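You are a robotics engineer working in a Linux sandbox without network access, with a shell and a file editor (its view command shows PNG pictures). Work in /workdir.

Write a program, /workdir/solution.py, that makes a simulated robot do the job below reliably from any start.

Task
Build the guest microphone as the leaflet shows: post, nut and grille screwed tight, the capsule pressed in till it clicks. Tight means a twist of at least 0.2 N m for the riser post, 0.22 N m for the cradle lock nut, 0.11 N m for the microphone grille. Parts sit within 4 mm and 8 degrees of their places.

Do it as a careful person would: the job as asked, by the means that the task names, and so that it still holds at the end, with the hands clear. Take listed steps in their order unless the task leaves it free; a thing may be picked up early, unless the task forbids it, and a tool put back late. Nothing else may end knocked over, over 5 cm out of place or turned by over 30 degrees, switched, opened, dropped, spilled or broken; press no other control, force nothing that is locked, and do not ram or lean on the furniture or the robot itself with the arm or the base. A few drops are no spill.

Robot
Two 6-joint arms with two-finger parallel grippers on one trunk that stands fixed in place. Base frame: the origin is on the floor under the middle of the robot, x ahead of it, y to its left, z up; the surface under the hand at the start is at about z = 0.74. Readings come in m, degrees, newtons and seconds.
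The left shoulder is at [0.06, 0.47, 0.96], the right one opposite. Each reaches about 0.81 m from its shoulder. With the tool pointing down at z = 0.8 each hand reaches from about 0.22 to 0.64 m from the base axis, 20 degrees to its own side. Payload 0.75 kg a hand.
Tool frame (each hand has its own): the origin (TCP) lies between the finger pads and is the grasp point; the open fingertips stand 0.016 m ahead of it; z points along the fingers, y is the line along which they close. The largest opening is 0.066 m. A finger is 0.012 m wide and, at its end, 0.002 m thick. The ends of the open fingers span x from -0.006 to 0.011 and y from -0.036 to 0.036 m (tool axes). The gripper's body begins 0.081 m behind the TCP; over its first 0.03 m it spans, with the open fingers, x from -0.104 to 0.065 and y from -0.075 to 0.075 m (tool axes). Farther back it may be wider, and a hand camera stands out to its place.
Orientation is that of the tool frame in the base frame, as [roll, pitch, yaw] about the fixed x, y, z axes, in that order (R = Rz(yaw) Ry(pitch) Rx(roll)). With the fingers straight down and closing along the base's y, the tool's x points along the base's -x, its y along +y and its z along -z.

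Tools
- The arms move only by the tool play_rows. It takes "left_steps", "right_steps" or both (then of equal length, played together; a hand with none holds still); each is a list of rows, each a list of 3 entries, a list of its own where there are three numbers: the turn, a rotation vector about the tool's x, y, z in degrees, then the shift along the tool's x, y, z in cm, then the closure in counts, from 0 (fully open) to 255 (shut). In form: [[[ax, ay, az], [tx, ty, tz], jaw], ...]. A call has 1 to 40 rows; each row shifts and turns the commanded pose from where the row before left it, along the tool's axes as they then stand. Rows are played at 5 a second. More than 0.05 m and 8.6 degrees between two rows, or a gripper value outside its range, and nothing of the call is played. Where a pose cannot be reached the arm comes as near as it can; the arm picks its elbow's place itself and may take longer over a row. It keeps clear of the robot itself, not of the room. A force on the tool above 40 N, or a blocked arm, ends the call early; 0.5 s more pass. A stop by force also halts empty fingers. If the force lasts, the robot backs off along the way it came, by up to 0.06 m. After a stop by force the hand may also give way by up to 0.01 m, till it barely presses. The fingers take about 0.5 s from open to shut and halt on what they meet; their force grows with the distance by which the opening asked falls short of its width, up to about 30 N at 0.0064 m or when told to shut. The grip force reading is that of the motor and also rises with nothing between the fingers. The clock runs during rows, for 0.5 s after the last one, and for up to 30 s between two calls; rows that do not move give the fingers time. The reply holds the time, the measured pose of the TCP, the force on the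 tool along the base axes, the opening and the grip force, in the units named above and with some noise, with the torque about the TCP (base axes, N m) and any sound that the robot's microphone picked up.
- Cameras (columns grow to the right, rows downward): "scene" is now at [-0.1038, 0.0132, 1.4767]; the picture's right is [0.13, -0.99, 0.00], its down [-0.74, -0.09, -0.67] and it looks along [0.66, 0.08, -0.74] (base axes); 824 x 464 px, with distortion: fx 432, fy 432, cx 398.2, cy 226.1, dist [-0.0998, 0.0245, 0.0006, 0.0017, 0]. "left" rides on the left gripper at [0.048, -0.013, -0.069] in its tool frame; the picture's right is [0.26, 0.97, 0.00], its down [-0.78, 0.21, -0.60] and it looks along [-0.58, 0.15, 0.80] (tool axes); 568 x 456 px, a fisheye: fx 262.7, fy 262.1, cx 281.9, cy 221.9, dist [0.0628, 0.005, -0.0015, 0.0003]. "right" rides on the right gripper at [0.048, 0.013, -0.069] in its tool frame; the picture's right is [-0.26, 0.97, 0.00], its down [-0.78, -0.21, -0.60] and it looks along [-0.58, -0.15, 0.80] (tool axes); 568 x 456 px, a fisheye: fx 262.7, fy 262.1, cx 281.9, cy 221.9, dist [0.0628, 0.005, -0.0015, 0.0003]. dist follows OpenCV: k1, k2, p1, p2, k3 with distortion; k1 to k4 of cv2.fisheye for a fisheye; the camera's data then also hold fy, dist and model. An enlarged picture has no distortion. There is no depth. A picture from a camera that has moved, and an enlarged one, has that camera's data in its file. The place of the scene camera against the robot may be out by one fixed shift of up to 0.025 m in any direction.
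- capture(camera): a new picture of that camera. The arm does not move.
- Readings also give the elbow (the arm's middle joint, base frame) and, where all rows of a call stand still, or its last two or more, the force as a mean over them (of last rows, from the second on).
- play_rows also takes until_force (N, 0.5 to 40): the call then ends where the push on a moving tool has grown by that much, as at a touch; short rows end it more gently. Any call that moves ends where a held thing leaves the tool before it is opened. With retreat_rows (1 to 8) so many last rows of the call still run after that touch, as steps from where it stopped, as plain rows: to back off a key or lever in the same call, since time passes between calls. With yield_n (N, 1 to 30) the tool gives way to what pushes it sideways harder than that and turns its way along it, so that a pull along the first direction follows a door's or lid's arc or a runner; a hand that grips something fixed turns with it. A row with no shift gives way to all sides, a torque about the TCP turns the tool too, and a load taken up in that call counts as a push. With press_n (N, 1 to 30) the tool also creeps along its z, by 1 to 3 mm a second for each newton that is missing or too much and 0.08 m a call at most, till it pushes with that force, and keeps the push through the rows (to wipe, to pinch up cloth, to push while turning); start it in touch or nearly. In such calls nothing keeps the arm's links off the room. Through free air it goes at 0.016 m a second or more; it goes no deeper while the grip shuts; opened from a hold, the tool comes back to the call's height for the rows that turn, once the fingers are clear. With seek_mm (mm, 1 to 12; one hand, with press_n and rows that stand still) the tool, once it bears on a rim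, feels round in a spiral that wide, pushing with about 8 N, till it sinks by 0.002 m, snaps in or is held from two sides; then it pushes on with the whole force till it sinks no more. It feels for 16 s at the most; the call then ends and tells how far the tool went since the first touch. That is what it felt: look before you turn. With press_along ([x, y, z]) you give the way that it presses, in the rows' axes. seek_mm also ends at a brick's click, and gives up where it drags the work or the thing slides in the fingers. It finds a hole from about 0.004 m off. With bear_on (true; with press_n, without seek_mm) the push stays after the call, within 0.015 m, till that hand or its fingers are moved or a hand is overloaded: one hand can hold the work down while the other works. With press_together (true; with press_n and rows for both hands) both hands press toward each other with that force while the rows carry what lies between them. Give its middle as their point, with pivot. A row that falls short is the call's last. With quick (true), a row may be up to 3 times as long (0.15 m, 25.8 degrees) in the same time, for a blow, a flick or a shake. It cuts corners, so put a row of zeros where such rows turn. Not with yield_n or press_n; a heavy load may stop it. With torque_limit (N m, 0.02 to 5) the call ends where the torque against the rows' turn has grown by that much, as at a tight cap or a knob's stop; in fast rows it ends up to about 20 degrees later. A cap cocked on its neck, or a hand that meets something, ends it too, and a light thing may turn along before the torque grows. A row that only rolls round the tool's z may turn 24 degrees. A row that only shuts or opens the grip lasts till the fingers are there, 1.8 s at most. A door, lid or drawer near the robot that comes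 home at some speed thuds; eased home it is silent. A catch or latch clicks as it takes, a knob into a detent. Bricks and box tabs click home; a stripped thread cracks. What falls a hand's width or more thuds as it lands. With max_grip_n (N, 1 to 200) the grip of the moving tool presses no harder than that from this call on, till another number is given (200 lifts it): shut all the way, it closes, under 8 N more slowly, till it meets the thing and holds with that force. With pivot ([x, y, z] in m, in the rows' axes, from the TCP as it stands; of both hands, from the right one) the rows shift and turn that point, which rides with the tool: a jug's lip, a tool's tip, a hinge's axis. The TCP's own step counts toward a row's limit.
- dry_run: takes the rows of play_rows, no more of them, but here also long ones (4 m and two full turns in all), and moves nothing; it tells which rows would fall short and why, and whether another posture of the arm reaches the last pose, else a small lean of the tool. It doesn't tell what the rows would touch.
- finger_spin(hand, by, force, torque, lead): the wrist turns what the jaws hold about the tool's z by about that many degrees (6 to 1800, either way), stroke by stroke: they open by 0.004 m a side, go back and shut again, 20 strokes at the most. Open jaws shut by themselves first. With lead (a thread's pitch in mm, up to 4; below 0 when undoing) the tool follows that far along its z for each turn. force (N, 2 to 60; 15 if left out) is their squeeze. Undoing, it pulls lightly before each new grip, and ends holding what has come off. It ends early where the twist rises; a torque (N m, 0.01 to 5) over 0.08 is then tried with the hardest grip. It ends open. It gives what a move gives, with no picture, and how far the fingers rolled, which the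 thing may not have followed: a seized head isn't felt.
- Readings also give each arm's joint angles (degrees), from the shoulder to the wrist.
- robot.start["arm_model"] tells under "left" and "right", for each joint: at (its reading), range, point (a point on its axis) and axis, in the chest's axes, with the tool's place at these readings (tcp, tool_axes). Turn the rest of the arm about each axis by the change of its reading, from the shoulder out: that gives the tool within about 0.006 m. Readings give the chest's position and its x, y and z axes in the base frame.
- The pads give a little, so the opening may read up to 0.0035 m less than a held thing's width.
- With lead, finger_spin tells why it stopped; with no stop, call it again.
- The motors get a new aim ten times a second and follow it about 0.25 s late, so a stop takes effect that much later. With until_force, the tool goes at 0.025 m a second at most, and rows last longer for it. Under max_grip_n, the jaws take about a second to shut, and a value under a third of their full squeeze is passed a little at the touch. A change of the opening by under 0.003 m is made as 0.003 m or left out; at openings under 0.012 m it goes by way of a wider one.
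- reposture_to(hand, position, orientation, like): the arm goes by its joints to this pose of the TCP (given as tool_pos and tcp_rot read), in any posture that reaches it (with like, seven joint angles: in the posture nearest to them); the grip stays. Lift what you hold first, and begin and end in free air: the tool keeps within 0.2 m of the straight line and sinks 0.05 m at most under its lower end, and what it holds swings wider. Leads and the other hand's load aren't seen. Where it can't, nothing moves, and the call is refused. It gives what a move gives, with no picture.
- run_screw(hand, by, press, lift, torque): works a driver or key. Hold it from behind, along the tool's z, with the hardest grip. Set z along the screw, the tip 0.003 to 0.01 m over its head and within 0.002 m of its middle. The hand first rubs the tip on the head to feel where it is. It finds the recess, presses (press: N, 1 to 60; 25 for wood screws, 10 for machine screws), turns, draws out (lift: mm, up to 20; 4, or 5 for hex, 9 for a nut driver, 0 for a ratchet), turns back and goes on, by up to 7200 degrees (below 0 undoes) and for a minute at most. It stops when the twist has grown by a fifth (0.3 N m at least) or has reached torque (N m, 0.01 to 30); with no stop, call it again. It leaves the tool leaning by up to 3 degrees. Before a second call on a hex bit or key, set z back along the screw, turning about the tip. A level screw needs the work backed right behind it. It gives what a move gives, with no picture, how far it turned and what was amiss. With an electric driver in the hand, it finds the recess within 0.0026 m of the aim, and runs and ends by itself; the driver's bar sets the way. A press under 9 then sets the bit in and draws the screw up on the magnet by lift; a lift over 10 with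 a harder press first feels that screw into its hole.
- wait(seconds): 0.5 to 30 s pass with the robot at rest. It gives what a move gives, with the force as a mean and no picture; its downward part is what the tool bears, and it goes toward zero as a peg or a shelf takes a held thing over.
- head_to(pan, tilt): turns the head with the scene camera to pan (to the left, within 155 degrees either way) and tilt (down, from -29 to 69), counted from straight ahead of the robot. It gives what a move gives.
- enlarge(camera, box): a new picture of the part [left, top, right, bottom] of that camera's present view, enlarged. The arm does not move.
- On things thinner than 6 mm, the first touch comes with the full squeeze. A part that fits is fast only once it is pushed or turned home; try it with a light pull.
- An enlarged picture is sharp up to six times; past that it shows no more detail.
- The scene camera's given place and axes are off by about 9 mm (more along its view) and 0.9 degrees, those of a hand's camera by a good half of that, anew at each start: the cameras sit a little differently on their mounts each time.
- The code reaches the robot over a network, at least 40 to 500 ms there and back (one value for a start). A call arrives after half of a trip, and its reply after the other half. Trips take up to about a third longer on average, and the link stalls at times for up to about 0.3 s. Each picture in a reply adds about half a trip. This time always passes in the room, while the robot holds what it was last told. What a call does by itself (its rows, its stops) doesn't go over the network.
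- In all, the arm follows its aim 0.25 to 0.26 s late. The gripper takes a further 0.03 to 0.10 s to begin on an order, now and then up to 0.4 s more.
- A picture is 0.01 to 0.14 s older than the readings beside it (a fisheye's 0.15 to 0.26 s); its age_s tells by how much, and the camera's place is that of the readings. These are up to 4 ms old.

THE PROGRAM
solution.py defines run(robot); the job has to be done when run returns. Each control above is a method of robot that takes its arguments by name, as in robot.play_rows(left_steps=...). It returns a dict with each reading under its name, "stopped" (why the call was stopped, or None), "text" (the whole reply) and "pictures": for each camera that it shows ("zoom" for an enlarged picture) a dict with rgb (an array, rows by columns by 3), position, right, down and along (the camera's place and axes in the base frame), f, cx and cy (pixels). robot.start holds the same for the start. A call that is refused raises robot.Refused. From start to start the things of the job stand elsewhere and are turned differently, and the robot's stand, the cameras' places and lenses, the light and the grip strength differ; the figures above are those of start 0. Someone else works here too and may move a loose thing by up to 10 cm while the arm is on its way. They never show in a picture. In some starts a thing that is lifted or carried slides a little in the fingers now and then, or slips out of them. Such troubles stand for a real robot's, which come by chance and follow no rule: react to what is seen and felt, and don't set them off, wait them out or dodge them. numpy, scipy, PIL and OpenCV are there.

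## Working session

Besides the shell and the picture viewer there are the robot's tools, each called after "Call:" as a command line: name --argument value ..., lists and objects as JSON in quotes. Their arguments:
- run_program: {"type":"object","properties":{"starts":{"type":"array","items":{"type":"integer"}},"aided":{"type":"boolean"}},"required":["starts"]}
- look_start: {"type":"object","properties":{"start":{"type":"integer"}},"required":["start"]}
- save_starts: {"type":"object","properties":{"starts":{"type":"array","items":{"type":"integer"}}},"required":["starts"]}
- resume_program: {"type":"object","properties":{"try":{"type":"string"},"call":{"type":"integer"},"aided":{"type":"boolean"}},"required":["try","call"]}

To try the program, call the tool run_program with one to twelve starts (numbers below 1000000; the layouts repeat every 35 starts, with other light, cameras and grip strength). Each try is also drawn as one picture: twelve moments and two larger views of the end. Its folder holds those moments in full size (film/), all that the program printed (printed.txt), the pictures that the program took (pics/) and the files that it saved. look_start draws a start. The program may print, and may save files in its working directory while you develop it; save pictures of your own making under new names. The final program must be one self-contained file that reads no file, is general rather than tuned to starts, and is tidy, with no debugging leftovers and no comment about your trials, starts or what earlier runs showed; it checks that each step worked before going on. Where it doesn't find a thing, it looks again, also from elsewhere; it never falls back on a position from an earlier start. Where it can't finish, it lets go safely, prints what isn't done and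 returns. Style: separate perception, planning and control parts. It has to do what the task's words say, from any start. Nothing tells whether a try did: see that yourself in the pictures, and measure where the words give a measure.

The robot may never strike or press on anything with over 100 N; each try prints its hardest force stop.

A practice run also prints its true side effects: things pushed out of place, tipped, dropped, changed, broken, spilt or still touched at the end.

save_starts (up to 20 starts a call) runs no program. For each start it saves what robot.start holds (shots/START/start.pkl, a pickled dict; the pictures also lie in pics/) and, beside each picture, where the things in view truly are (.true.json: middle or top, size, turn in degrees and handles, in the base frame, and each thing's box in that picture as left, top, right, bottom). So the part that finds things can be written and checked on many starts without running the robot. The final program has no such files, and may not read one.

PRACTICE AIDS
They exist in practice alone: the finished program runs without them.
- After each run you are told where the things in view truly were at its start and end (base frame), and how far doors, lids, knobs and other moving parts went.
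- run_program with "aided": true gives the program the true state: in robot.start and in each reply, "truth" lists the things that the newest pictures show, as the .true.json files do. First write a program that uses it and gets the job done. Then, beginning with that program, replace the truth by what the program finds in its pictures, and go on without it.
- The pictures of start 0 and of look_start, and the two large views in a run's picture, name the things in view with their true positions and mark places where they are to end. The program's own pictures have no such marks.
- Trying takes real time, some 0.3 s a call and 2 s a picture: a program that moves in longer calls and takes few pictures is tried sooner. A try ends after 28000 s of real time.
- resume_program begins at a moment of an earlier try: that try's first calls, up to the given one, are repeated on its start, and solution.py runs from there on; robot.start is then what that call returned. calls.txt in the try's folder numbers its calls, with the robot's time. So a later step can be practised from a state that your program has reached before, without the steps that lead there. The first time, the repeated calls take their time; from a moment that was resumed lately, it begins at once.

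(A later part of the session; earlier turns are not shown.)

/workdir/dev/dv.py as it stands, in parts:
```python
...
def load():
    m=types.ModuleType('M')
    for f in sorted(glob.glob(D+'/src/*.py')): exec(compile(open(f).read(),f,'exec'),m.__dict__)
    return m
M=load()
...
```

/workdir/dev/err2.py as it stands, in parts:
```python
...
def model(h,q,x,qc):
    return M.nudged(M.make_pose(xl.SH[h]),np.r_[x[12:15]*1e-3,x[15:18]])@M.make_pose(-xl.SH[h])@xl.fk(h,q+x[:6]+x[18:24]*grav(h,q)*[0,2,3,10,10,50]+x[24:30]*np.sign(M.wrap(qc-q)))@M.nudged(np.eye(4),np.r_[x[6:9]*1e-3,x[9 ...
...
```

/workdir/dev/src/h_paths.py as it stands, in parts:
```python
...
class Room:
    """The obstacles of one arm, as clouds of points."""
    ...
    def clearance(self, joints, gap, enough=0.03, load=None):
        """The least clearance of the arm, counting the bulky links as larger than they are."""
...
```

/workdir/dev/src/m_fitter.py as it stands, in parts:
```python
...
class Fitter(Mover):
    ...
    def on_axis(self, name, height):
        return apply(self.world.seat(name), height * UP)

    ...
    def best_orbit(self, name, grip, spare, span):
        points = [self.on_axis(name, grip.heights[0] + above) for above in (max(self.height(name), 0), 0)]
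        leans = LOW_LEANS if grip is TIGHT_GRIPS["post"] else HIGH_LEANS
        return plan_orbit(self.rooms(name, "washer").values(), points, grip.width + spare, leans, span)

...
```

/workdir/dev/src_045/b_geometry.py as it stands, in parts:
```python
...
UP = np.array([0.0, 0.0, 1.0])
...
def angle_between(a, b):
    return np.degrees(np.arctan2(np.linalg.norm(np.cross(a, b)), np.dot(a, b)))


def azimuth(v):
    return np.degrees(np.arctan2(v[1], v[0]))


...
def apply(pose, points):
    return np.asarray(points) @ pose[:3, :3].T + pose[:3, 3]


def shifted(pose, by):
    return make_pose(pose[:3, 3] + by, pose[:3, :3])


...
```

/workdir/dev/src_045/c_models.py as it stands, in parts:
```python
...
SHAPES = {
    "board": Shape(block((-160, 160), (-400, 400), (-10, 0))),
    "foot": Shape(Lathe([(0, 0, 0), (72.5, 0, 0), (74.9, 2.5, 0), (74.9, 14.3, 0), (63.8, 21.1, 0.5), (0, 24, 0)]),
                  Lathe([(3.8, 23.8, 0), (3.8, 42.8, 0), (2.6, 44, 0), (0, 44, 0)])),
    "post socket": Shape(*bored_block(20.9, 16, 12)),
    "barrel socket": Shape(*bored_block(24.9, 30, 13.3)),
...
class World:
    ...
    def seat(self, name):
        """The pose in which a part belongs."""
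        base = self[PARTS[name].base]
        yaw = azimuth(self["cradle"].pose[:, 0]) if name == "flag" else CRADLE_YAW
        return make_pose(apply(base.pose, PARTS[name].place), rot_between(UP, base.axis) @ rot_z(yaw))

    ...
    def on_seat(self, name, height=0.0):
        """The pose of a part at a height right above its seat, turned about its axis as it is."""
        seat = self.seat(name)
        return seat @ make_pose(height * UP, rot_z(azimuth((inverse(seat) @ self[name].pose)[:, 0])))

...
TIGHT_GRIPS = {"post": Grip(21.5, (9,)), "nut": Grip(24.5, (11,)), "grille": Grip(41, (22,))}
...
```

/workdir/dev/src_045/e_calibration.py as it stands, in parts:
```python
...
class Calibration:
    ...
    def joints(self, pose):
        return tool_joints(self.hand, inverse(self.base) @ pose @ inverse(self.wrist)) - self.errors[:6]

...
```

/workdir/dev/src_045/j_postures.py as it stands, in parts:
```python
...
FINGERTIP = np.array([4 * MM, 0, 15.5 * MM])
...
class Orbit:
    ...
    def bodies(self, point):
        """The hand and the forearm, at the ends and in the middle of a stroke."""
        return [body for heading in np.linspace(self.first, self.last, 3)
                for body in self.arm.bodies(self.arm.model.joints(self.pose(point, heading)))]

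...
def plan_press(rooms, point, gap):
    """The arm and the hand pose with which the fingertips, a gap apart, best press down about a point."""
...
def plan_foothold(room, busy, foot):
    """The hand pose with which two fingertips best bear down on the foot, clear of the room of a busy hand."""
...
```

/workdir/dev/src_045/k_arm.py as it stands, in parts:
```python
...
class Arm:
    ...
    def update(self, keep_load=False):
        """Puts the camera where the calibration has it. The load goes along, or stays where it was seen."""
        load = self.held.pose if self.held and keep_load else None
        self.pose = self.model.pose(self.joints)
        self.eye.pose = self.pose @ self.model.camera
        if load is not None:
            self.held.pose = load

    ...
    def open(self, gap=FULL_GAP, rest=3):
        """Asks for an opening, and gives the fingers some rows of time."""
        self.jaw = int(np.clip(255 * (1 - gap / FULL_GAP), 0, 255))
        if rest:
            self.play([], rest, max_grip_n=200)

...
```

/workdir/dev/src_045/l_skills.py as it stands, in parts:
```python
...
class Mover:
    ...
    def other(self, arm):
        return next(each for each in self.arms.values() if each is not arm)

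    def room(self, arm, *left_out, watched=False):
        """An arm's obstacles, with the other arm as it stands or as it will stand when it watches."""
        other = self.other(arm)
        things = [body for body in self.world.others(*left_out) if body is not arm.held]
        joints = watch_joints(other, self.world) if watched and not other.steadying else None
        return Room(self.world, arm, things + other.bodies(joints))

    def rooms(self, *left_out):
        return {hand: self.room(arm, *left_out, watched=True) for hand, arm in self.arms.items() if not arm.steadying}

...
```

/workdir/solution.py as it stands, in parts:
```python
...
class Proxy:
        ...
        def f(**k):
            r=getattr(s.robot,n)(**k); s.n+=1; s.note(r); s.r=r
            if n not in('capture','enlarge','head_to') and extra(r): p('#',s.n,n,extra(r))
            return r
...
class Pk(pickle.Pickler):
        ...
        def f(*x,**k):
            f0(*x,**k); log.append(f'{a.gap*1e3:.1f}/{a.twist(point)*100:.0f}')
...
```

Call:
run_program --starts '[20,21,22,23,24,25,26,27,28,29,30,31]'

```text
start 20: the program ran to its end; ended at 2676 s after 1364 calls; force stops 0; side effects: none; picture: runs/045_start20/film.png
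truly, at the start (base frame, m): red damping washer middle [0.368, 0.246, 0.754], turned 95.0 degrees; grey shock cradle middle [0.373, 0.314, 0.759], turned -169.0 degrees; red cradle bush middle [0.582, 0.324, 0.762], turned 3.0 degrees; microphone barrel middle [0.609, -0.322, 0.809], turned 48.0 degrees; teal station flag middle [0.437, -0.157, 0.766], turned 37.0 degrees; yellow marker ring middle [0.318, -0.296, 0.755], turned 59.0 degrees; foam windscreen middle [0.516, 0.148, 0.776], turned -48.0 degrees; riser post middle [0.572, 0.272, 0.761], turned 108.0 degrees; cradle lock nut middle [0.393, 0.187, 0.756], turned 33.0 degrees; microphone capsule middle [0.583, -0.402, 0.761], turned -109.0 degrees; microphone grille middle [0.309, -0.122, 0.774], turned 70.0 degrees; beige parts board middle [0.465, -0.015, 0.76], turned -90.0 degrees; cast microphone foot middle [0.505, -0.015, 0.772], turned -90.0 degrees
truly, at the end (base frame, m): red damping washer middle [0.507, -0.01, 0.778], turned -54.0 degrees; grey shock cradle middle [0.507, -0.014, 0.848], turned -89.0 degrees; red cradle bush middle [0.508, -0.066, 0.853], turned -99.0 degrees; microphone barrel middle [0.508, -0.065, 0.87], turned -2.0 degrees; teal station flag middle [0.508, -0.065, 0.889], turned -89.0 degrees; yellow marker ring middle [0.508, -0.065, 0.91], turned -123.0 degrees; foam windscreen middle [0.51, -0.065, 0.956], turned -45.0 degrees; riser post middle [0.507, -0.011, 0.823], turned 91.0 degrees; cradle lock nut middle [0.507, -0.011, 0.856], turned -87.0 degrees; microphone grille middle [0.508, -0.065, 0.943], turned -45.0 degrees
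Trying again: the grille does not stand straight on its thread.

start 21: the program ran to its end; ended at 3095 s after 1727 calls; force stops 0; side effects: none; picture: runs/045_start21/film.png
truly, at the start (base frame, m): red damping washer middle [0.435, 0.065, 0.754], turned -90.0 degrees; grey shock cradle middle [0.651, 0.198, 0.759], turned 73.0 degrees; red cradle bush middle [0.547, 0.291, 0.762], turned -172.0 degrees; microphone barrel middle [0.751, -0.237, 0.759], turned -104.0 degrees; teal station flag middle [0.422, -0.154, 0.766], turned 83.0 degrees; yellow marker ring middle [0.387, -0.032, 0.755], turned -40.0 degrees; foam windscreen middle [0.563, 0.1, 0.776], turned 81.0 degrees; riser post middle [0.468, 0.13, 0.761], turned 137.0 degrees; cradle lock nut middle [0.515, 0.211, 0.756], turned -92.0 degrees; microphone capsule middle [0.559, -0.425, 0.762], turned 71.0 degrees; microphone grille middle [0.361, -0.306, 0.774], turned -2.0 degrees; beige parts board middle [0.515, -0.065, 0.76], turned -90.0 degrees; cast microphone foot middle [0.555, -0.065, 0.772], turned -90.0 degrees
truly, at the end (base frame, m): red damping washer middle [0.558, -0.065, 0.778], turned -63.0 degrees; grey shock cradle middle [0.558, -0.07, 0.848], turned -92.0 degrees; red cradle bush middle [0.557, -0.121, 0.853], turned 98.0 degrees; microphone barrel middle [0.557, -0.121, 0.87], turned -29.0 degrees; teal station flag middle [0.557, -0.12, 0.889], turned 89.0 degrees; yellow marker ring middle [0.557, -0.121, 0.91], turned -31.0 degrees; foam windscreen middle [0.557, -0.121, 0.956], turned 41.0 degrees; riser post middle [0.558, -0.066, 0.823], turned 72.0 degrees; cradle lock nut middle [0.558, -0.066, 0.856], turned 156.0 degrees;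 microphone grille middle [0.557, -0.121, 0.943], turned -123.0 degrees
Trying again: the ring is not where it was thought to be.

start 22: the program ran to its end; ended at 2591 s after 1256 calls; force stops 0; side effects: none; picture: runs/045_start22/film.png
truly, at the start (base frame, m): red damping washer middle [0.339, 0.331, 0.754], turned 174.0 degrees; grey shock cradle middle [0.329, 0.4, 0.759], turned -174.0 degrees; red cradle bush middle [0.569, 0.369, 0.762], turned 162.0 degrees; microphone barrel middle [0.565, -0.085, 0.809], turned -8.0 degrees; teal station flag middle [0.323, -0.035, 0.766], turned -113.0 degrees; yellow marker ring middle [0.409, -0.228, 0.755], turned -155.0 degrees; foam windscreen middle [0.586, 0.165, 0.774], turned -136.0 degrees; riser post middle [0.4, 0.268, 0.761], turned -4.0 degrees; cradle lock nut middle [0.345, 0.25, 0.756], turned 102.0 degrees; microphone capsule middle [0.404, -0.135, 0.761], turned 83.0 degrees; microphone grille middle [0.384, -0.342, 0.774], turned 178.0 degrees; beige parts board middle [0.415, 0.035, 0.76], turned -90.0 degrees; cast microphone foot middle [0.455, 0.035, 0.772], turned -90.0 degrees
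truly, at the end (base frame, m): red damping washer middle [0.453, 0.039, 0.778], turned -66.0 degrees; grey shock cradle middle [0.455, 0.034, 0.848], turned -90.0 degrees; red cradle bush middle [0.454, -0.018, 0.853], turned 117.0 degrees; microphone barrel middle [0.454, -0.017, 0.87], turned -70.0 degrees; teal station flag middle [0.454, -0.017, 0.889], turned -92.0 degrees; yellow marker ring middle [0.455, -0.017, 0.91], turned -98.0 degrees; foam windscreen middle [0.455, -0.018, 0.956], turned 147.0 degrees; riser post middle [0.454, 0.039, 0.823], turned 167.0 degrees; cradle lock nut middle [0.454, 0.039, 0.856], turned -118.0 degrees; microphone grille middle [0.454, -0.017, 0.943], turned 177.0 degrees
Trying again: the cradle is not where it was thought to be.

start 23: the program ran to its end; ended at 2638 s after 1381 calls; force stops 0; side effects: none; picture: runs/045_start23/film.png
truly, at the start (base frame, m): red damping washer middle [0.484, 0.285, 0.754], turned 9.0 degrees; grey shock cradle middle [0.382, 0.38, 0.759], turned -143.0 degrees; red cradle bush middle [0.592, 0.451, 0.762], turned 28.0 degrees; microphone barrel middle [0.396, -0.309, 0.809], turned -130.0 degrees; teal station flag middle [0.348, -0.126, 0.766], turned -111.0 degrees; yellow marker ring middle [0.475, -0.155, 0.755], turned 169.0 degrees; foam windscreen middle [0.516, 0.372, 0.776], turned 104.0 degrees; riser post middle [0.61, 0.325, 0.761], turned 98.0 degrees; cradle lock nut middle [0.393, 0.227, 0.756], turned 140.0 degrees; microphone capsule middle [0.339, -0.287, 0.761], turned 133.0 degrees; microphone grille middle [0.596, -0.201, 0.774], turned 156.0 degrees; beige parts board middle [0.465, 0.085, 0.76], turned -90.0 degrees; cast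 microphone foot middle [0.505, 0.085, 0.772], turned -90.0 degrees
truly, at the end (base frame, m): red damping washer middle [0.504, 0.09, 0.778], turned -106.0 degrees; grey shock cradle middle [0.505, 0.085, 0.848], turned -90.0 degrees; red cradle bush middle [0.506, 0.033, 0.853], turned 68.0 degrees; microphone barrel middle [0.506, 0.033, 0.87], turned -141.0 degrees; teal station flag middle [0.507, 0.033, 0.889], turned -88.0 degrees; yellow marker ring middle [0.507, 0.033, 0.91], turned -167.0 degrees; foam windscreen middle [0.506, 0.033, 0.956], turned -16.0 degrees; riser post middle [0.504, 0.089, 0.823], turned 81.0 degrees; cradle lock nut middle [0.504, 0.089, 0.856], turned -24.0 degrees; microphone grille middle [0.506, 0.033, 0.943], turned 175.0 degrees
Trying again: the grille does not stand straight on its thread.
Trying again: the grille is not where it was thought to be.
Trying again: the grille is not where it was thought to be.

start 24: the program ran to its end; ended at 3158 s after 1782 calls; force stops 0; side effects: none; picture: runs/045_start24/film.png
truly, at the start (base frame, m): red damping washer middle [0.373, 0.239, 0.754], turned -60.0 degrees; grey shock cradle middle [0.421, 0.306, 0.759], turned 2.0 degrees; red cradle bush middle [0.613, 0.34, 0.762], turned -136.0 degrees; microphone barrel middle [0.615, -0.081, 0.809], turned -114.0 degrees; teal station flag middle [0.331, -0.057, 0.766], turned -50.0 degrees; yellow marker ring middle [0.401, -0.097, 0.755], turned 94.0 degrees; foam windscreen middle [0.405, 0.405, 0.776], turned 154.0 degrees; riser post middle [0.466, 0.393, 0.761], turned -107.0 degrees; cradle lock nut middle [0.535, 0.202, 0.756], turned 37.0 degrees; microphone capsule middle [0.451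, -0.338, 0.761], turned -138.0 degrees; microphone grille middle [0.575, -0.357, 0.774], turned 4.0 degrees; beige parts board middle [0.465, 0.035, 0.76], turned -90.0 degrees; cast microphone foot middle [0.505, 0.035, 0.772], turned -90.0 degrees
truly, at the end (base frame, m): red damping washer middle [0.505, 0.039, 0.778], turned 150.0 degrees; grey shock cradle middle [0.505, 0.036, 0.848], turned -88.0 degrees; red cradle bush middle [0.508, -0.015, 0.855], turned -95.0 degrees; microphone barrel middle [0.508, -0.013, 0.872], turned -171.0 degrees; teal station flag middle [0.508, -0.011, 0.891], turned 3.0 degrees; yellow marker ring middle [0.507, -0.009, 0.912], turned 72.0 degrees; foam windscreen middle [0.358, -0.143, 0.776], turned -24.0 degrees; riser post middle [0.506, 0.04, 0.823], turned 44.0 degrees; cradle lock nut middle [0.506, 0.04, 0.856], turned 19.0 degrees; microphone grille middle [0.507, -0.006, 0.944], turned 118.0 degrees
Trying again: the flag is not where it was thought to be.
Trying again: the windscreen is not where it was thought to be.
Trying again: the windscreen is not where it was thought to be.
Trying again: the windscreen is not where it was thought to be.
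Trying again: the windscreen is not where it was thought to be.
Trying again: the windscreen is not where it was thought to be.
Trying again: the windscreen is not where it was thought to be.
Trying again: the windscreen is not where it was thought to be.
Trying again: the windscreen is not where it was thought to be.
Trying again: the windscreen is not where it was thought to be.
Trying again: the windscreen is not where it was thought to be.
Trying again: no grasp of the windscreen is free.
Trying again: the windscreen is not where it was thought to be.
Trying again: the windscreen is not where it was thought to be.

start 25: the program ran to its end; ended at 2116 s after 1233 calls; force stops 0; side effects: none; picture: runs/045_start25/film.png
truly, at the start (base frame, m): red damping washer middle [0.385, 0.115, 0.754], turned -90.0 degrees; grey shock cradle middle [0.385, 0.301, 0.759], turned -90.0 degrees; red cradle bush middle [0.502, 0.286, 0.762], turned -163.0 degrees; microphone barrel middle [0.307, -0.363, 0.809], turned 100.0 degrees; teal station flag middle [0.374, -0.212, 0.766], turned 113.0 degrees; yellow marker ring middle [0.536, -0.137, 0.755], turned 125.0 degrees; foam windscreen middle [0.473, 0.133, 0.776], turned -145.0 degrees; riser post middle [0.589, 0.348, 0.761], turned -104.0 degrees; cradle lock nut middle [0.577, 0.284, 0.756], turned 123.0 degrees; microphone capsule middle [0.612, -0.211, 0.762], turned 130.0 degrees; microphone grille middle [0.456, -0.157, 0.774], turned -118.0 degrees; cast microphone foot middle [0.505, -0.015, 0.772], turned -90.0 degrees; beige parts board middle [0.465, -0.015, 0.76], turned -90.0 degrees
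truly, at the end (base frame, m): red damping washer middle [0.505, -0.008, 0.778], turned 171.0 degrees; grey shock cradle middle [0.505, -0.014, 0.848], turned -88.0 degrees; red cradle bush middle [0.507, -0.066, 0.853], turned 88.0 degrees; microphone barrel middle [0.508, -0.066, 0.87], turned 27.0 degrees; teal station flag middle [0.508, -0.065, 0.889], turned 1.0 degrees; yellow marker ring middle [0.508, -0.065, 0.91], turned 130.0 degrees; foam windscreen middle [0.509, -0.064, 0.956], turned -170.0 degrees; riser post middle [0.505, -0.009, 0.823], turned -146.0 degrees; cradle lock nut middle [0.505, -0.009, 0.856], turned 118.0 degrees; microphone grille middle [0.508, -0.066, 0.943], turned 160.0 degrees
Trying again: the post is not where it was thought to be.
Trying again: the barrel is not seen in the hand.
Trying again: the fingers do not get round the grille.

start 26: the program ran to its end; ended at 3859 s after 1971 calls; force stops 0; side effects: none; picture: runs/045_start26/film.png
truly, at the start (base frame, m): red damping washer middle [0.421, 0.351, 0.754], turned -161.0 degrees; grey shock cradle middle [0.324, 0.283, 0.759], turned 118.0 degrees; red cradle bush middle [0.439, 0.292, 0.762], turned 99.0 degrees; microphone barrel middle [0.305, 0.001, 0.809], turned 10.0 degrees; teal station flag middle [0.492, -0.091, 0.766], turned -20.0 degrees; yellow marker ring middle [0.312, 0.071, 0.755], turned 139.0 degrees; foam windscreen middle [0.594, 0.17, 0.772], turned -45.0 degrees; riser post middle [0.527, 0.405, 0.761], turned 132.0 degrees; cradle lock nut middle [0.494, 0.189, 0.756], turned -37.0 degrees; microphone capsule middle [0.529, -0.183, 0.761], turned 55.0 degrees; microphone grille middle [0.321, -0.11,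 0.774], turned 165.0 degrees; cast microphone foot middle [0.455, 0.035, 0.772], turned -90.0 degrees; beige parts board middle [0.415, 0.035, 0.76], turned -90.0 degrees; microphone leaflet middle [0.783, 0.399, 0.873], turned -93.0 degrees
truly, at the end (base frame, m): red damping washer middle [0.453, 0.032, 0.778], turned -92.0 degrees; grey shock cradle middle [0.452, 0.028, 0.848], turned -90.0 degrees; red cradle bush middle [0.438, 0.291, 0.762], turned 98.0 degrees; microphone barrel middle [0.304, 0.0, 0.809], turned 10.0 degrees; teal station flag middle [0.491, -0.092, 0.766], turned -20.0 degrees; yellow marker ring middle [0.311, 0.07, 0.755], turned 139.0 degrees; foam windscreen middle [0.595, 0.169, 0.772], turned -44.0 degrees; riser post middle [0.452, 0.032, 0.823], turned 31.0 degrees; cradle lock nut middle [0.452, 0.032, 0.856], turned -64.0 degrees; microphone capsule middle [0.529, -0.185, 0.762], turned -35.0 degrees; microphone grille middle [0.32, -0.111, 0.774], turned 165.0 degrees; teal t-shirt middle [0.619, -0.534, 0.776], its own corners (two of the hem, then the upper outer ends) [[0.695, -0.537, 0.741], [0.612, -0.563, 0.741], [0.592, -0.445, 0.75], [0.674, -0.6, 0.741]], the middle of its top edge [0.536, -0.476, 0.742], 17% lying open
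Trying again: the nut does not come tight.
Trying again: the nut does not come tight.
Trying again: the nut does not come tight.
Trying again: the nut does not come tight.
Trying again: the nut does not come tight.

start 27: the program ran to its end; ended at 3056 s after 1440 calls; force stops 0; side effects: none; picture: runs/045_start27/film.png
truly, at the start (base frame, m): red damping washer middle [0.394, 0.119, 0.754], turned 115.0 degrees; grey shock cradle middle [0.395, 0.332, 0.759], turned -49.0 degrees; red cradle bush middle [0.596, 0.276, 0.762], turned -109.0 degrees; microphone barrel middle [0.493, -0.251, 0.809], turned 85.0 degrees; teal station flag middle [0.327, -0.118, 0.766], turned 11.0 degrees; yellow marker ring middle [0.594, -0.248, 0.755], turned -162.0 degrees; foam windscreen middle [0.61, 0.141, 0.776], turned 5.0 degrees; riser post middle [0.442, 0.207, 0.761], turned -102.0 degrees; cradle lock nut middle [0.601, 0.35, 0.756], turned -123.0 degrees; microphone capsule middle [0.513, -0.133, 0.761], turned 166.0 degrees; microphone grille middle [0.355, -0.362, 0.774], turned -79.0 degrees; beige parts board middle [0.465, -0.015, 0.76], turned -90.0 degrees; cast microphone foot middle [0.505, -0.015, 0.772], turned -90.0 degrees
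truly, at the end (base frame, m): red damping washer middle [0.508, -0.003, 0.778], turned 135.0 degrees; grey shock cradle middle [0.509, -0.007, 0.848], turned -91.0 degrees; red cradle bush middle [0.508, -0.059, 0.853], turned 154.0 degrees; microphone barrel middle [0.508, -0.058, 0.87], turned 104.0 degrees; teal station flag middle [0.509, -0.057, 0.889], turned -92.0 degrees; yellow marker ring middle [0.509, -0.058, 0.91], turned -76.0 degrees; foam windscreen middle [0.51, -0.058, 0.956], turned -1.0 degrees; riser post middle [0.508, -0.003, 0.823], turned -95.0 degrees; cradle lock nut middle [0.508, -0.003, 0.856], turned 179.0 degrees; microphone grille middle [0.508, -0.058, 0.943], turned 120.0 degrees
Trying again: the post is not where it was thought to be.
Trying again: the bush is not seen in the hand.

start 28: the program ran to its end; ended at 2517 s after 1391 calls; force stops 0; side effects: none; picture: runs/045_start28/film.png
truly, at the start (base frame, m): red damping washer middle [0.374, 0.183, 0.754], turned -141.0 degrees; grey shock cradle middle [0.414, 0.305, 0.759], turned -86.0 degrees; red cradle bush middle [0.607, 0.333, 0.762], turned 11.0 degrees; microphone barrel middle [0.621, -0.148, 0.809], turned 37.0 degrees; teal station flag middle [0.368, 0.05, 0.766], turned 176.0 degrees; yellow marker ring middle [0.463, -0.161, 0.755], turned -122.0 degrees; foam windscreen middle [0.554, 0.115, 0.776], turned 46.0 degrees; riser post middle [0.589, 0.244, 0.761], turned 59.0 degrees; cradle lock nut middle [0.466, 0.139, 0.756], turned 165.0 degrees; microphone capsule middle [0.528, -0.278, 0.761], turned 131.0 degrees; microphone grille middle [0.462, -0.237, 0.774], turned -96.0 degrees; beige parts board middle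 [0.465, -0.015, 0.76], turned -90.0 degrees; cast microphone foot middle [0.505, -0.015, 0.772], turned -90.0 degrees
truly, at the end (base frame, m): red damping washer middle [0.505, -0.012, 0.778], turned 131.0 degrees; grey shock cradle middle [0.505, -0.015, 0.848], turned -92.0 degrees; red cradle bush middle [0.503, -0.066, 0.853], turned -89.0 degrees; microphone barrel middle [0.503, -0.065, 0.87], turned 47.0 degrees; teal station flag middle [0.504, -0.065, 0.889], turned 89.0 degrees; yellow marker ring middle [0.504, -0.065, 0.91], turned 135.0 degrees; foam windscreen middle [0.504, -0.066, 0.956], turned 35.0 degrees; riser post middle [0.505, -0.012, 0.823], turned 92.0 degrees; cradle lock nut middle [0.505, -0.012, 0.856], turned 33.0 degrees; microphone grille middle [0.503, -0.065, 0.943], turned -86.0 degrees

start 29: the program ran to its end; ended at 2622 s after 1362 calls; force stops 1, the hardest at 91 N; side effects: none; picture: runs/045_start29/film.png
truly, at the start (base frame, m): red damping washer middle [0.646, 0.33, 0.754], turned -115.0 degrees; grey shock cradle middle [0.435, 0.351, 0.759], turned -90.0 degrees; red cradle bush middle [0.506, 0.35, 0.762], turned 159.0 degrees; microphone barrel middle [0.417, 0.096, 0.809], turned -10.0 degrees; teal station flag middle [0.374, -0.321, 0.766], turned 158.0 degrees; yellow marker ring middle [0.547, -0.124, 0.755], turned -95.0 degrees; foam windscreen middle [0.65, 0.257, 0.776], turned 173.0 degrees; riser post middle [0.54, 0.19, 0.761], turned 62.0 degrees; cradle lock nut middle [0.427, 0.236, 0.756], turned -137.0 degrees; microphone capsule middle [0.435, 0.031, 0.761], turned -94.0 degrees; microphone grille middle [0.47, -0.408, 0.76], turned -168.0 degrees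; beige parts board middle [0.515, 0.035, 0.76], turned -90.0 degrees; cast microphone foot middle [0.555, 0.035, 0.772], turned -90.0 degrees
truly, at the end (base frame, m): red damping washer middle [0.558, 0.037, 0.778], turned -141.0 degrees; grey shock cradle middle [0.558, 0.033, 0.848], turned -93.0 degrees; red cradle bush middle [0.554, -0.017, 0.853], turned 54.0 degrees; microphone barrel middle [0.554, -0.017, 0.87], turned -3.0 degrees; teal station flag middle [0.554, -0.016, 0.889], turned 87.0 degrees; yellow marker ring middle [0.555, -0.016, 0.91], turned -86.0 degrees; foam windscreen middle [0.554, -0.017, 0.956], turned 106.0 degrees; riser post middle [0.557, 0.037, 0.823], turned 100.0 degrees; cradle lock nut middle [0.557, 0.037, 0.856], turned -143.0 degrees; microphone grille middle [0.554, -0.017, 0.943], turned -96.0 degrees
Trying again: the bush is not where it was thought to be.
Trying again: the right arm was stopped: stopped in row 4 (right hand): the force on the tool passed its limit at 91 N (the readings are from after the stop); the commanded pose is now the measured one.

start 30: the program ran to its end; ended at 3111 s after 1655 calls; force stops 0; side effects: none; picture: runs/045_start30/film.png
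truly, at the start (base frame, m): red damping washer middle [0.428, 0.075, 0.754], turned 127.0 degrees; grey shock cradle middle [0.444, 0.216, 0.759], turned 157.0 degrees; red cradle bush middle [0.533, 0.069, 0.762], turned -44.0 degrees; microphone barrel middle [0.608, -0.388, 0.809], turned 25.0 degrees; teal station flag middle [0.412, -0.286, 0.766], turned -106.0 degrees; yellow marker ring middle [0.345, -0.031, 0.752], turned -129.0 degrees; foam windscreen middle [0.665, 0.15, 0.776], turned 176.0 degrees; riser post middle [0.66, 0.233, 0.761], turned -93.0 degrees; cradle lock nut middle [0.469, 0.301, 0.756], turned -79.0 degrees; microphone capsule middle [0.633, -0.301, 0.761], turned 2.0 degrees; microphone grille middle [0.546, -0.459, 0.774], turned -101.0 degrees; beige parts board middle [0.515, -0.065, 0.76], turned -90.0 degrees; cast microphone foot middle [0.555, -0.065, 0.772], turned -90.0 degrees
truly, at the end (base frame, m): red damping washer middle [0.559, -0.063, 0.778], turned 155.0 degrees; grey shock cradle middle [0.56, -0.066, 0.848], turned -85.0 degrees; red cradle bush middle [0.565, -0.117, 0.853], turned -81.0 degrees; microphone barrel middle [0.565, -0.116, 0.87], turned -40.0 degrees; teal station flag middle [0.565, -0.115, 0.889], turned -84.0 degrees; yellow marker ring middle [0.565, -0.115, 0.91], turned 63.0 degrees; foam windscreen middle [0.566, -0.116, 0.956], turned -162.0 degrees; riser post middle [0.559, -0.062, 0.823], turned 64.0 degrees; cradle lock nut middle [0.559, -0.062, 0.856], turned 176.0 degrees; microphone grille middle [0.565, -0.116, 0.943], turned -61.0 degrees
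Trying again: the grille left the right hand.
Trying again: no hand has room to turn the part.

start 31: the program ran to its end; ended at 2536 s after 1343 calls; force stops 1, the hardest at 49 N; side effects: none; picture: runs/045_start31/film.png
truly, at the start (base frame, m): red damping washer middle [0.319, 0.369, 0.754], turned -47.0 degrees; grey shock cradle middle [0.401, 0.356, 0.759], turned 84.0 degrees; red cradle bush middle [0.444, 0.19, 0.762], turned -55.0 degrees; microphone barrel middle [0.31, -0.043, 0.809], turned -4.0 degrees; teal station flag middle [0.563, -0.088, 0.766], turned -19.0 degrees; yellow marker ring middle [0.465, -0.105, 0.755], turned -24.0 degrees; foam windscreen middle [0.536, 0.231, 0.776], turned -15.0 degrees; riser post middle [0.579, 0.302, 0.761], turned 8.0 degrees; cradle lock nut middle [0.385, 0.172, 0.756], turned 22.0 degrees; microphone capsule middle [0.332, -0.229, 0.761], turned 175.0 degrees; microphone grille middle [0.54, -0.326, 0.774], turned -134.0 degrees; beige parts board middle [0.415, 0.035, 0.76], turned -90.0 degrees; cast microphone foot middle [0.455, 0.035, 0.772], turned -90.0 degrees; microphone leaflet middle [0.747, 0.346, 0.873], turned -95.0 degrees
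truly, at the end (base frame, m): red damping washer middle [0.455, 0.038, 0.778], turned 84.0 degrees; grey shock cradle middle [0.456, 0.034, 0.848], turned -95.0 degrees; red cradle bush middle [0.451, -0.017, 0.853], turned -168.0 degrees; microphone barrel middle [0.451, -0.017, 0.87], turned -92.0 degrees; teal station flag middle [0.451, -0.017, 0.889], turned -7.0 degrees; yellow marker ring middle [0.451, -0.017, 0.91], turned -18.0 degrees; foam windscreen middle [0.45, -0.019, 0.957], turned 44.0 degrees; riser post middle [0.455, 0.038, 0.823], turned 155.0 degrees; cradle lock nut middle [0.455, 0.038, 0.856], turned 43.0 degrees; microphone grille middle [0.451, -0.018, 0.943], turned -107.0 degrees; teal t-shirt middle [0.619, -0.534, 0.776], its own corners (two of the hem, then the upper outer ends) [[0.695, -0.537, 0.741], [0.612, -0.563, 0.741], [0.591, -0.445, 0.75], [0.674, -0.6, 0.741]], the middle of its top edge [0.536, -0.476, 0.742], 17% lying open
Trying again: the left arm was stopped: stopped in row 11 (left hand): the force on the tool passed its limit at 49 N (the readings are from after the stop); the commanded pose is now the measured one.
```

```bash
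cd /workdir
f(){ sed 's/examine //; s/misfit //; s/ cpu[0-9]*//' | tr -s ' ' | cut -c1-${1:-150}; }
echo =29; grep -B5 -m1 "passed its limit" runs/045_start29/dbg.txt | f 170; echo =31; grep -B4 -m1 "passed its limit" runs/045_start31/dbg.txt | f 170; echo =26; grep -B7 -m1 "not come tight" runs/045_start26/dbg.txt | f 130; grep "plan_orbit\|hold_foot" runs/045_start26/dbg.txt | tail -3 | f;  echo =24; grep "\*\* \|>> " runs/045_start24/dbg.txt | sed -n 5,12p | f 70
```

```text
=29
 o050 bush 0.67 s1.0 h25.8 t2.6 y0.0
 seek bush
 o051 bush 0.87 s0.4 h11.1 t2.9 y0.0
press bush 0.032 0.8658 [806 t1609]
 o052 bush 0.88 s0.5 h11.1 t3.0 y0.0
 # 831 play_rows ['stopped in row 4 (right hand): the force on the tool passed its limit at 91 N (the readings are from after the stop); the commanded pose is now the mea
=31
 o017 post 0.80 s0.5 h0.4 t0.1 y0.0
 tug -67: 21.6 21.3/5 21.6/14 21.6/11 21.6/7 21.6/11 21.6/4 21.3/8 21.3/5 21.3/8 21.3/5 21.3/9 21.3/3 C h-0.2 o16 
 o018 post 0.75 s0.6 h0.4 t0.1 y0.0
 tug -82: 21.3 21.0/8 20.2/10 20.2/7 20.2/8 19.9/16 19.9/36 19.9/31 20.4/32 20.7/29 FC h-0.6 o17 
 # 285 play_rows ['stopped in row 11 (left hand): the force on the tool passed its limit at 49 N (the readings are from after the stop); the commanded pose is now the mea
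=26
 o045 nut 0.71 s0.6 h-0.3 t0.2 y0.0
 tug -99: 24.9 24.9/27 24.9/16 24.6/12 24.1/2 23.8/-1 23.2/16 h0.7 o16 
 seek nut
 o046 nut 0.70 s0.7 h-0.3 t0.4 y0.0
 tug -99: 24.6 24.9/25 24.9/19 24.6/12 24.4/10 23.8/4 23.2/22 h0.3 o17 
 seek nut
 o047 nut 0.71 s0.6 h-0.2 t0.7 y0.0
 !! Trouble the nut does not come tight
 plan_orbit <orbit left lean 35 -19..-79>
 hold_foot True F[ 2.4 2.7 14.7] 
 plan_orbit <orbit left lean 65 -99..-129>
=24
** bush s0.5 h0.1 t0.7 y0.0 
** barrel s0.9 h-0.8 t0.3 y0.0 
** flag s0.9 h-0.2 t0.2 y0.6 
** ring s0.6 h0.0 t0.1 y0.0 
** capsule s0.5 h0.2 t0.9 y0.0 
** grille s0.3 h0.8 t1.2 y0.0 
>> Trying again: the flag is not where it was thought to be.
>> Trying again: the windscreen is not where it was thought to be.
```

```bash
cd /workdir; f(){ sed 's/examine //; s/misfit //; s/ cpu[0-9]*//' | tr -s ' ' | cut -c1-${1:-150}; }
grep -m1 -A3 "passed its limit" runs/045_start29/dbg.txt | grep pressed | f 330; grep -n "^ *83[01]\b" runs/045_start29/calls.txt | cut -c1-200; echo =26; grep "plan_orbit\|hold_foot\|^ *tug" runs/045_start26/dbg.txt | awk '/orbit/{c++} {print}' | grep -n "orbit\|hold" | sed -n 5,10p | f 70; echo =24; awk '/\*\* grille/{f=1} f' runs/045_start24/dbg.txt | grep -v "tug\|orbit\|checkp" | head -20 | f 100; echo =30; grep "cradle.*misfit\|hold_foot\|\*\* \|>> " runs/045_start30/dbg.txt | tail -13 | f 50 | tr '\n' ';'; echo; echo =31; grep "cradle.*misfit\|hold_foot\|\*\* [ng]\|flag.*misfit" runs/045_start31/dbg.txt | tail -11 | f 50 | tr '\n' ';'
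```

```text
pressed [ 1.1 -0.5 38.5]F0 [ 0.3 -1. 37. ]F-0 [ 0.1 -1.6 35. ]F3 [-0. -1.8 34.5]F5 [-1.9 -2.9 26.8]F4 [-0.9 -2. 25.7]F11 [ 0. -1.4 25.6]F16 [ 0.2 -1.5 25.5]F18 [ 0.3 -1.6 25.7]F17 [-0.1 -1.8 25.7]F20 [-0.3 -1.8 25.6]F25 [-0.8 -2. 25.6]F24 [-1. -2. 25.7]F26 [-1.3 -2.4 25.5]F35 
830:830 1648.1 s play_rows
831:831 1650.1 s play_rows
=26
10: plan_orbit <orbit left lean 35 1..-99>
11: plan_orbit <orbit left lean 35 -19..-79>
12: hold_foot True F[ 5.7 4.6 13.3] 
13: plan_orbit <orbit left lean 65 -99..-129>
30: plan_orbit <orbit left lean 35 -19..-79>
31: hold_foot True F[-0.3 -1.6 15.2] 
=24
** grille s0.3 h0.8 t1.2 y0.0 
tighten nut 28 2 [1357 t2351]
 hold_foot True F[-0.9 -1. 14.7] 
 o093 nut 0.76 s0.6 h-0.2 t0.4 y0.0
 seek nut
 o094 nut 0.76 s0.4 h0.1 t0.1 y0.0
o095 flag 0.84 s1.0 h-0.1 t0.0 y-5.6
swivel flag [1400 t2418]
 o096 flag 0.87 s1.1 h-0.2 t0.0 y-5.9
 seek flag
 o097 flag 0.22 s1.1 h-0.3 t0.1 y-0.6
 !! Trouble the flag is not where it was thought to be
>> Trying again: the flag is not where it was thought to be.
recover [1416 t2442]
 review [1419 t2449]
 seek foot
 seek flag
o098 flag 0.62 s1.6 h-0.3 t1.0 y-42.2
swivel flag [1430 t2464]
 seek flag
=30
 hold_foot True F[-2. 2.7 13.8] ;o050 cradle 0.75 s0.1 h0.1 t0.1 y-0.2;** nut s0.9 h0.2 t0.9 y0.0 ;** bush s0.5 h0.4 t0.8 y0.0 ;** barrel s0.9 h-0.4 t0.3 y0.0 ;** flag s0.8 h-0.2 t0.5 y0.6 ;** ring s0.7 h0.1 t0.3 y0.0 ;** capsule s0.3 h0.1 t2.4 y0.0 ;>> Trying again: the grille left the right hand.;>> Trying again: no hand has room to turn the part;** grille s0.5 h0.4 t0.6 y0.0 ; hold_foot True F[ 1.8 -0.2 16.1] ;** windscreen s0.9 h-0.6 t0.4 y0.0 ;
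=31
 o050 cradle 0.73 s0.1 h0.0 t0.1 y-6.1; o051 cradle 0.72 s0.1 h0.1 t0.2 y0.7; hold_foot True F[ 0.3 -0.8 15.5] ;o055 cradle 0.66 s0.1 h0.1 t0.2 y-3.3;** nut s0.4 h-0.6 t0.4 y0.0 ; o065 flag 0.87 s2.0 h68.6 t0.5 y-0.3; o066 flag 0.88 s0.7 h-0.3 t0.5 y0.8;** flag s0.7 h-0.3 t0.5 y0.8 ;** grille s0.7 h0.5 t0.9 y0.0 ; hold_foot True F[-1.6 -2.6 15. ] ;o090 flag 0.87 s0.3 h-0.2 t0.0 y-1.3;
```

```bash
cd /workdir; sed -n '808,836p' runs/045_start29/calls.txt | awk '{printf "%s:%.1f%s ",$1,$2-l,substr($4,1,1); l=$2}'; echo; cd dev; export OPENBLAS_NUM_THREADS=1; cat > c5.py <<'E'
import sys,glob,pickle,numpy as np,dv
from dv import M
sys.modules['M']=M
globals().update({k:v for k,v in M.__dict__.items() if not k.startswith('__')})
np.set_printoptions(precision=1,suppress=True,linewidth=200)
class U(pickle.Unpickler):
    def persistent_load(s,i): return None if i[0]=='robot' else M.SHAPES[i[1]]
def ck(run,k): return U(open(sorted(glob.glob(f'/workdir/runs/{run}/ck_*'),key=lambda f:int(f.split('_')[-2]))[k],'rb')).load()[3]
if __name__=='__main__':
    J=ck('045_start29',3); W=J.world; W['bush'].pose=W.on_seat('bush',.011)
    a,p=plan_press(J.rooms('bush').values(),apply(W['bush'].pose,.025*UP),.032)
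    print(a.hand,angle_between(p[:3,2],-UP))
    for h in (-.011,0,.02,.035): print(a.model.joints(shifted(p,h*UP)),round(1e3*J.room(a,'bush',watched=True).clearance(a.model.joints(shifted(p,h*UP)),.032),1))
    J=ck('045_start26',2); W=J.world; W['nut'].pose=W.seat('nut'); g=TIGHT_GRIPS['nut']; o=J.best_orbit('nut',g,.0075,60); a=J.other(o.arm)
    busy=Room(W,a,o.bodies(J.on_axis('nut',g.heights[0]))); p=plan_foothold(J.room(a,'foot',watched=True),busy,W['foot'])
    print(apply(p,FINGERTIP)*1e3-W['foot'].place*1e3,azimuth(p[:3,2]),angle_between(p[:3,2],-UP),busy.clearance(a.model.joints(p),.04))
E
python c5.py; cd ..; python - <<'E'
import cv2,glob,numpy as np
ims=[cv2.imread(glob.glob(f'runs/045_start24/o{n}_*')[0]) for n in ('096','097')]+[cv2.imread(sorted(glob.glob('runs/045_start24/o*_windscreen*'))[1])]
g=np.vstack([cv2.resize(i,(1136,456)) for i in ims]); cv2.imwrite('dev/v/a.png',cv2.resize(g,None,fx=.62,fy=.62,interpolation=cv2.INTER_AREA))
E
```

```text
808:1615.0c 809:3.1p 810:0.2c 811:0.4e 812:2.1p 813:1.3p 814:1.4p 815:1.4p 816:1.3p 817:1.6p 818:1.6p 819:1.6p 820:1.6p 821:1.5p 822:1.6p 823:1.5p 824:1.6p 825:1.5p 826:1.6p 827:1.6p 828:1.5p 829:1.6p 830:1.5p 831:2.0p 832:1.3p 833:2.0p 834:2.2p 835:3.4p 836:4.0p 
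right 34.99999999999999
[42.1 49.8 52.2 -1.5 46.4  0.8] 7.2
[42.1 49.1 51.2 -1.5 48.   0.8] 15.4
[42.1 48.2 49.  -1.5 51.   0.8] 30.0
[42.1 47.8 47.1 -1.5 53.5  0.9] 30.0
[-40.4  21.9  21.8] 11.548814714633998 29.999999999999996 -0.026004165094732908
```

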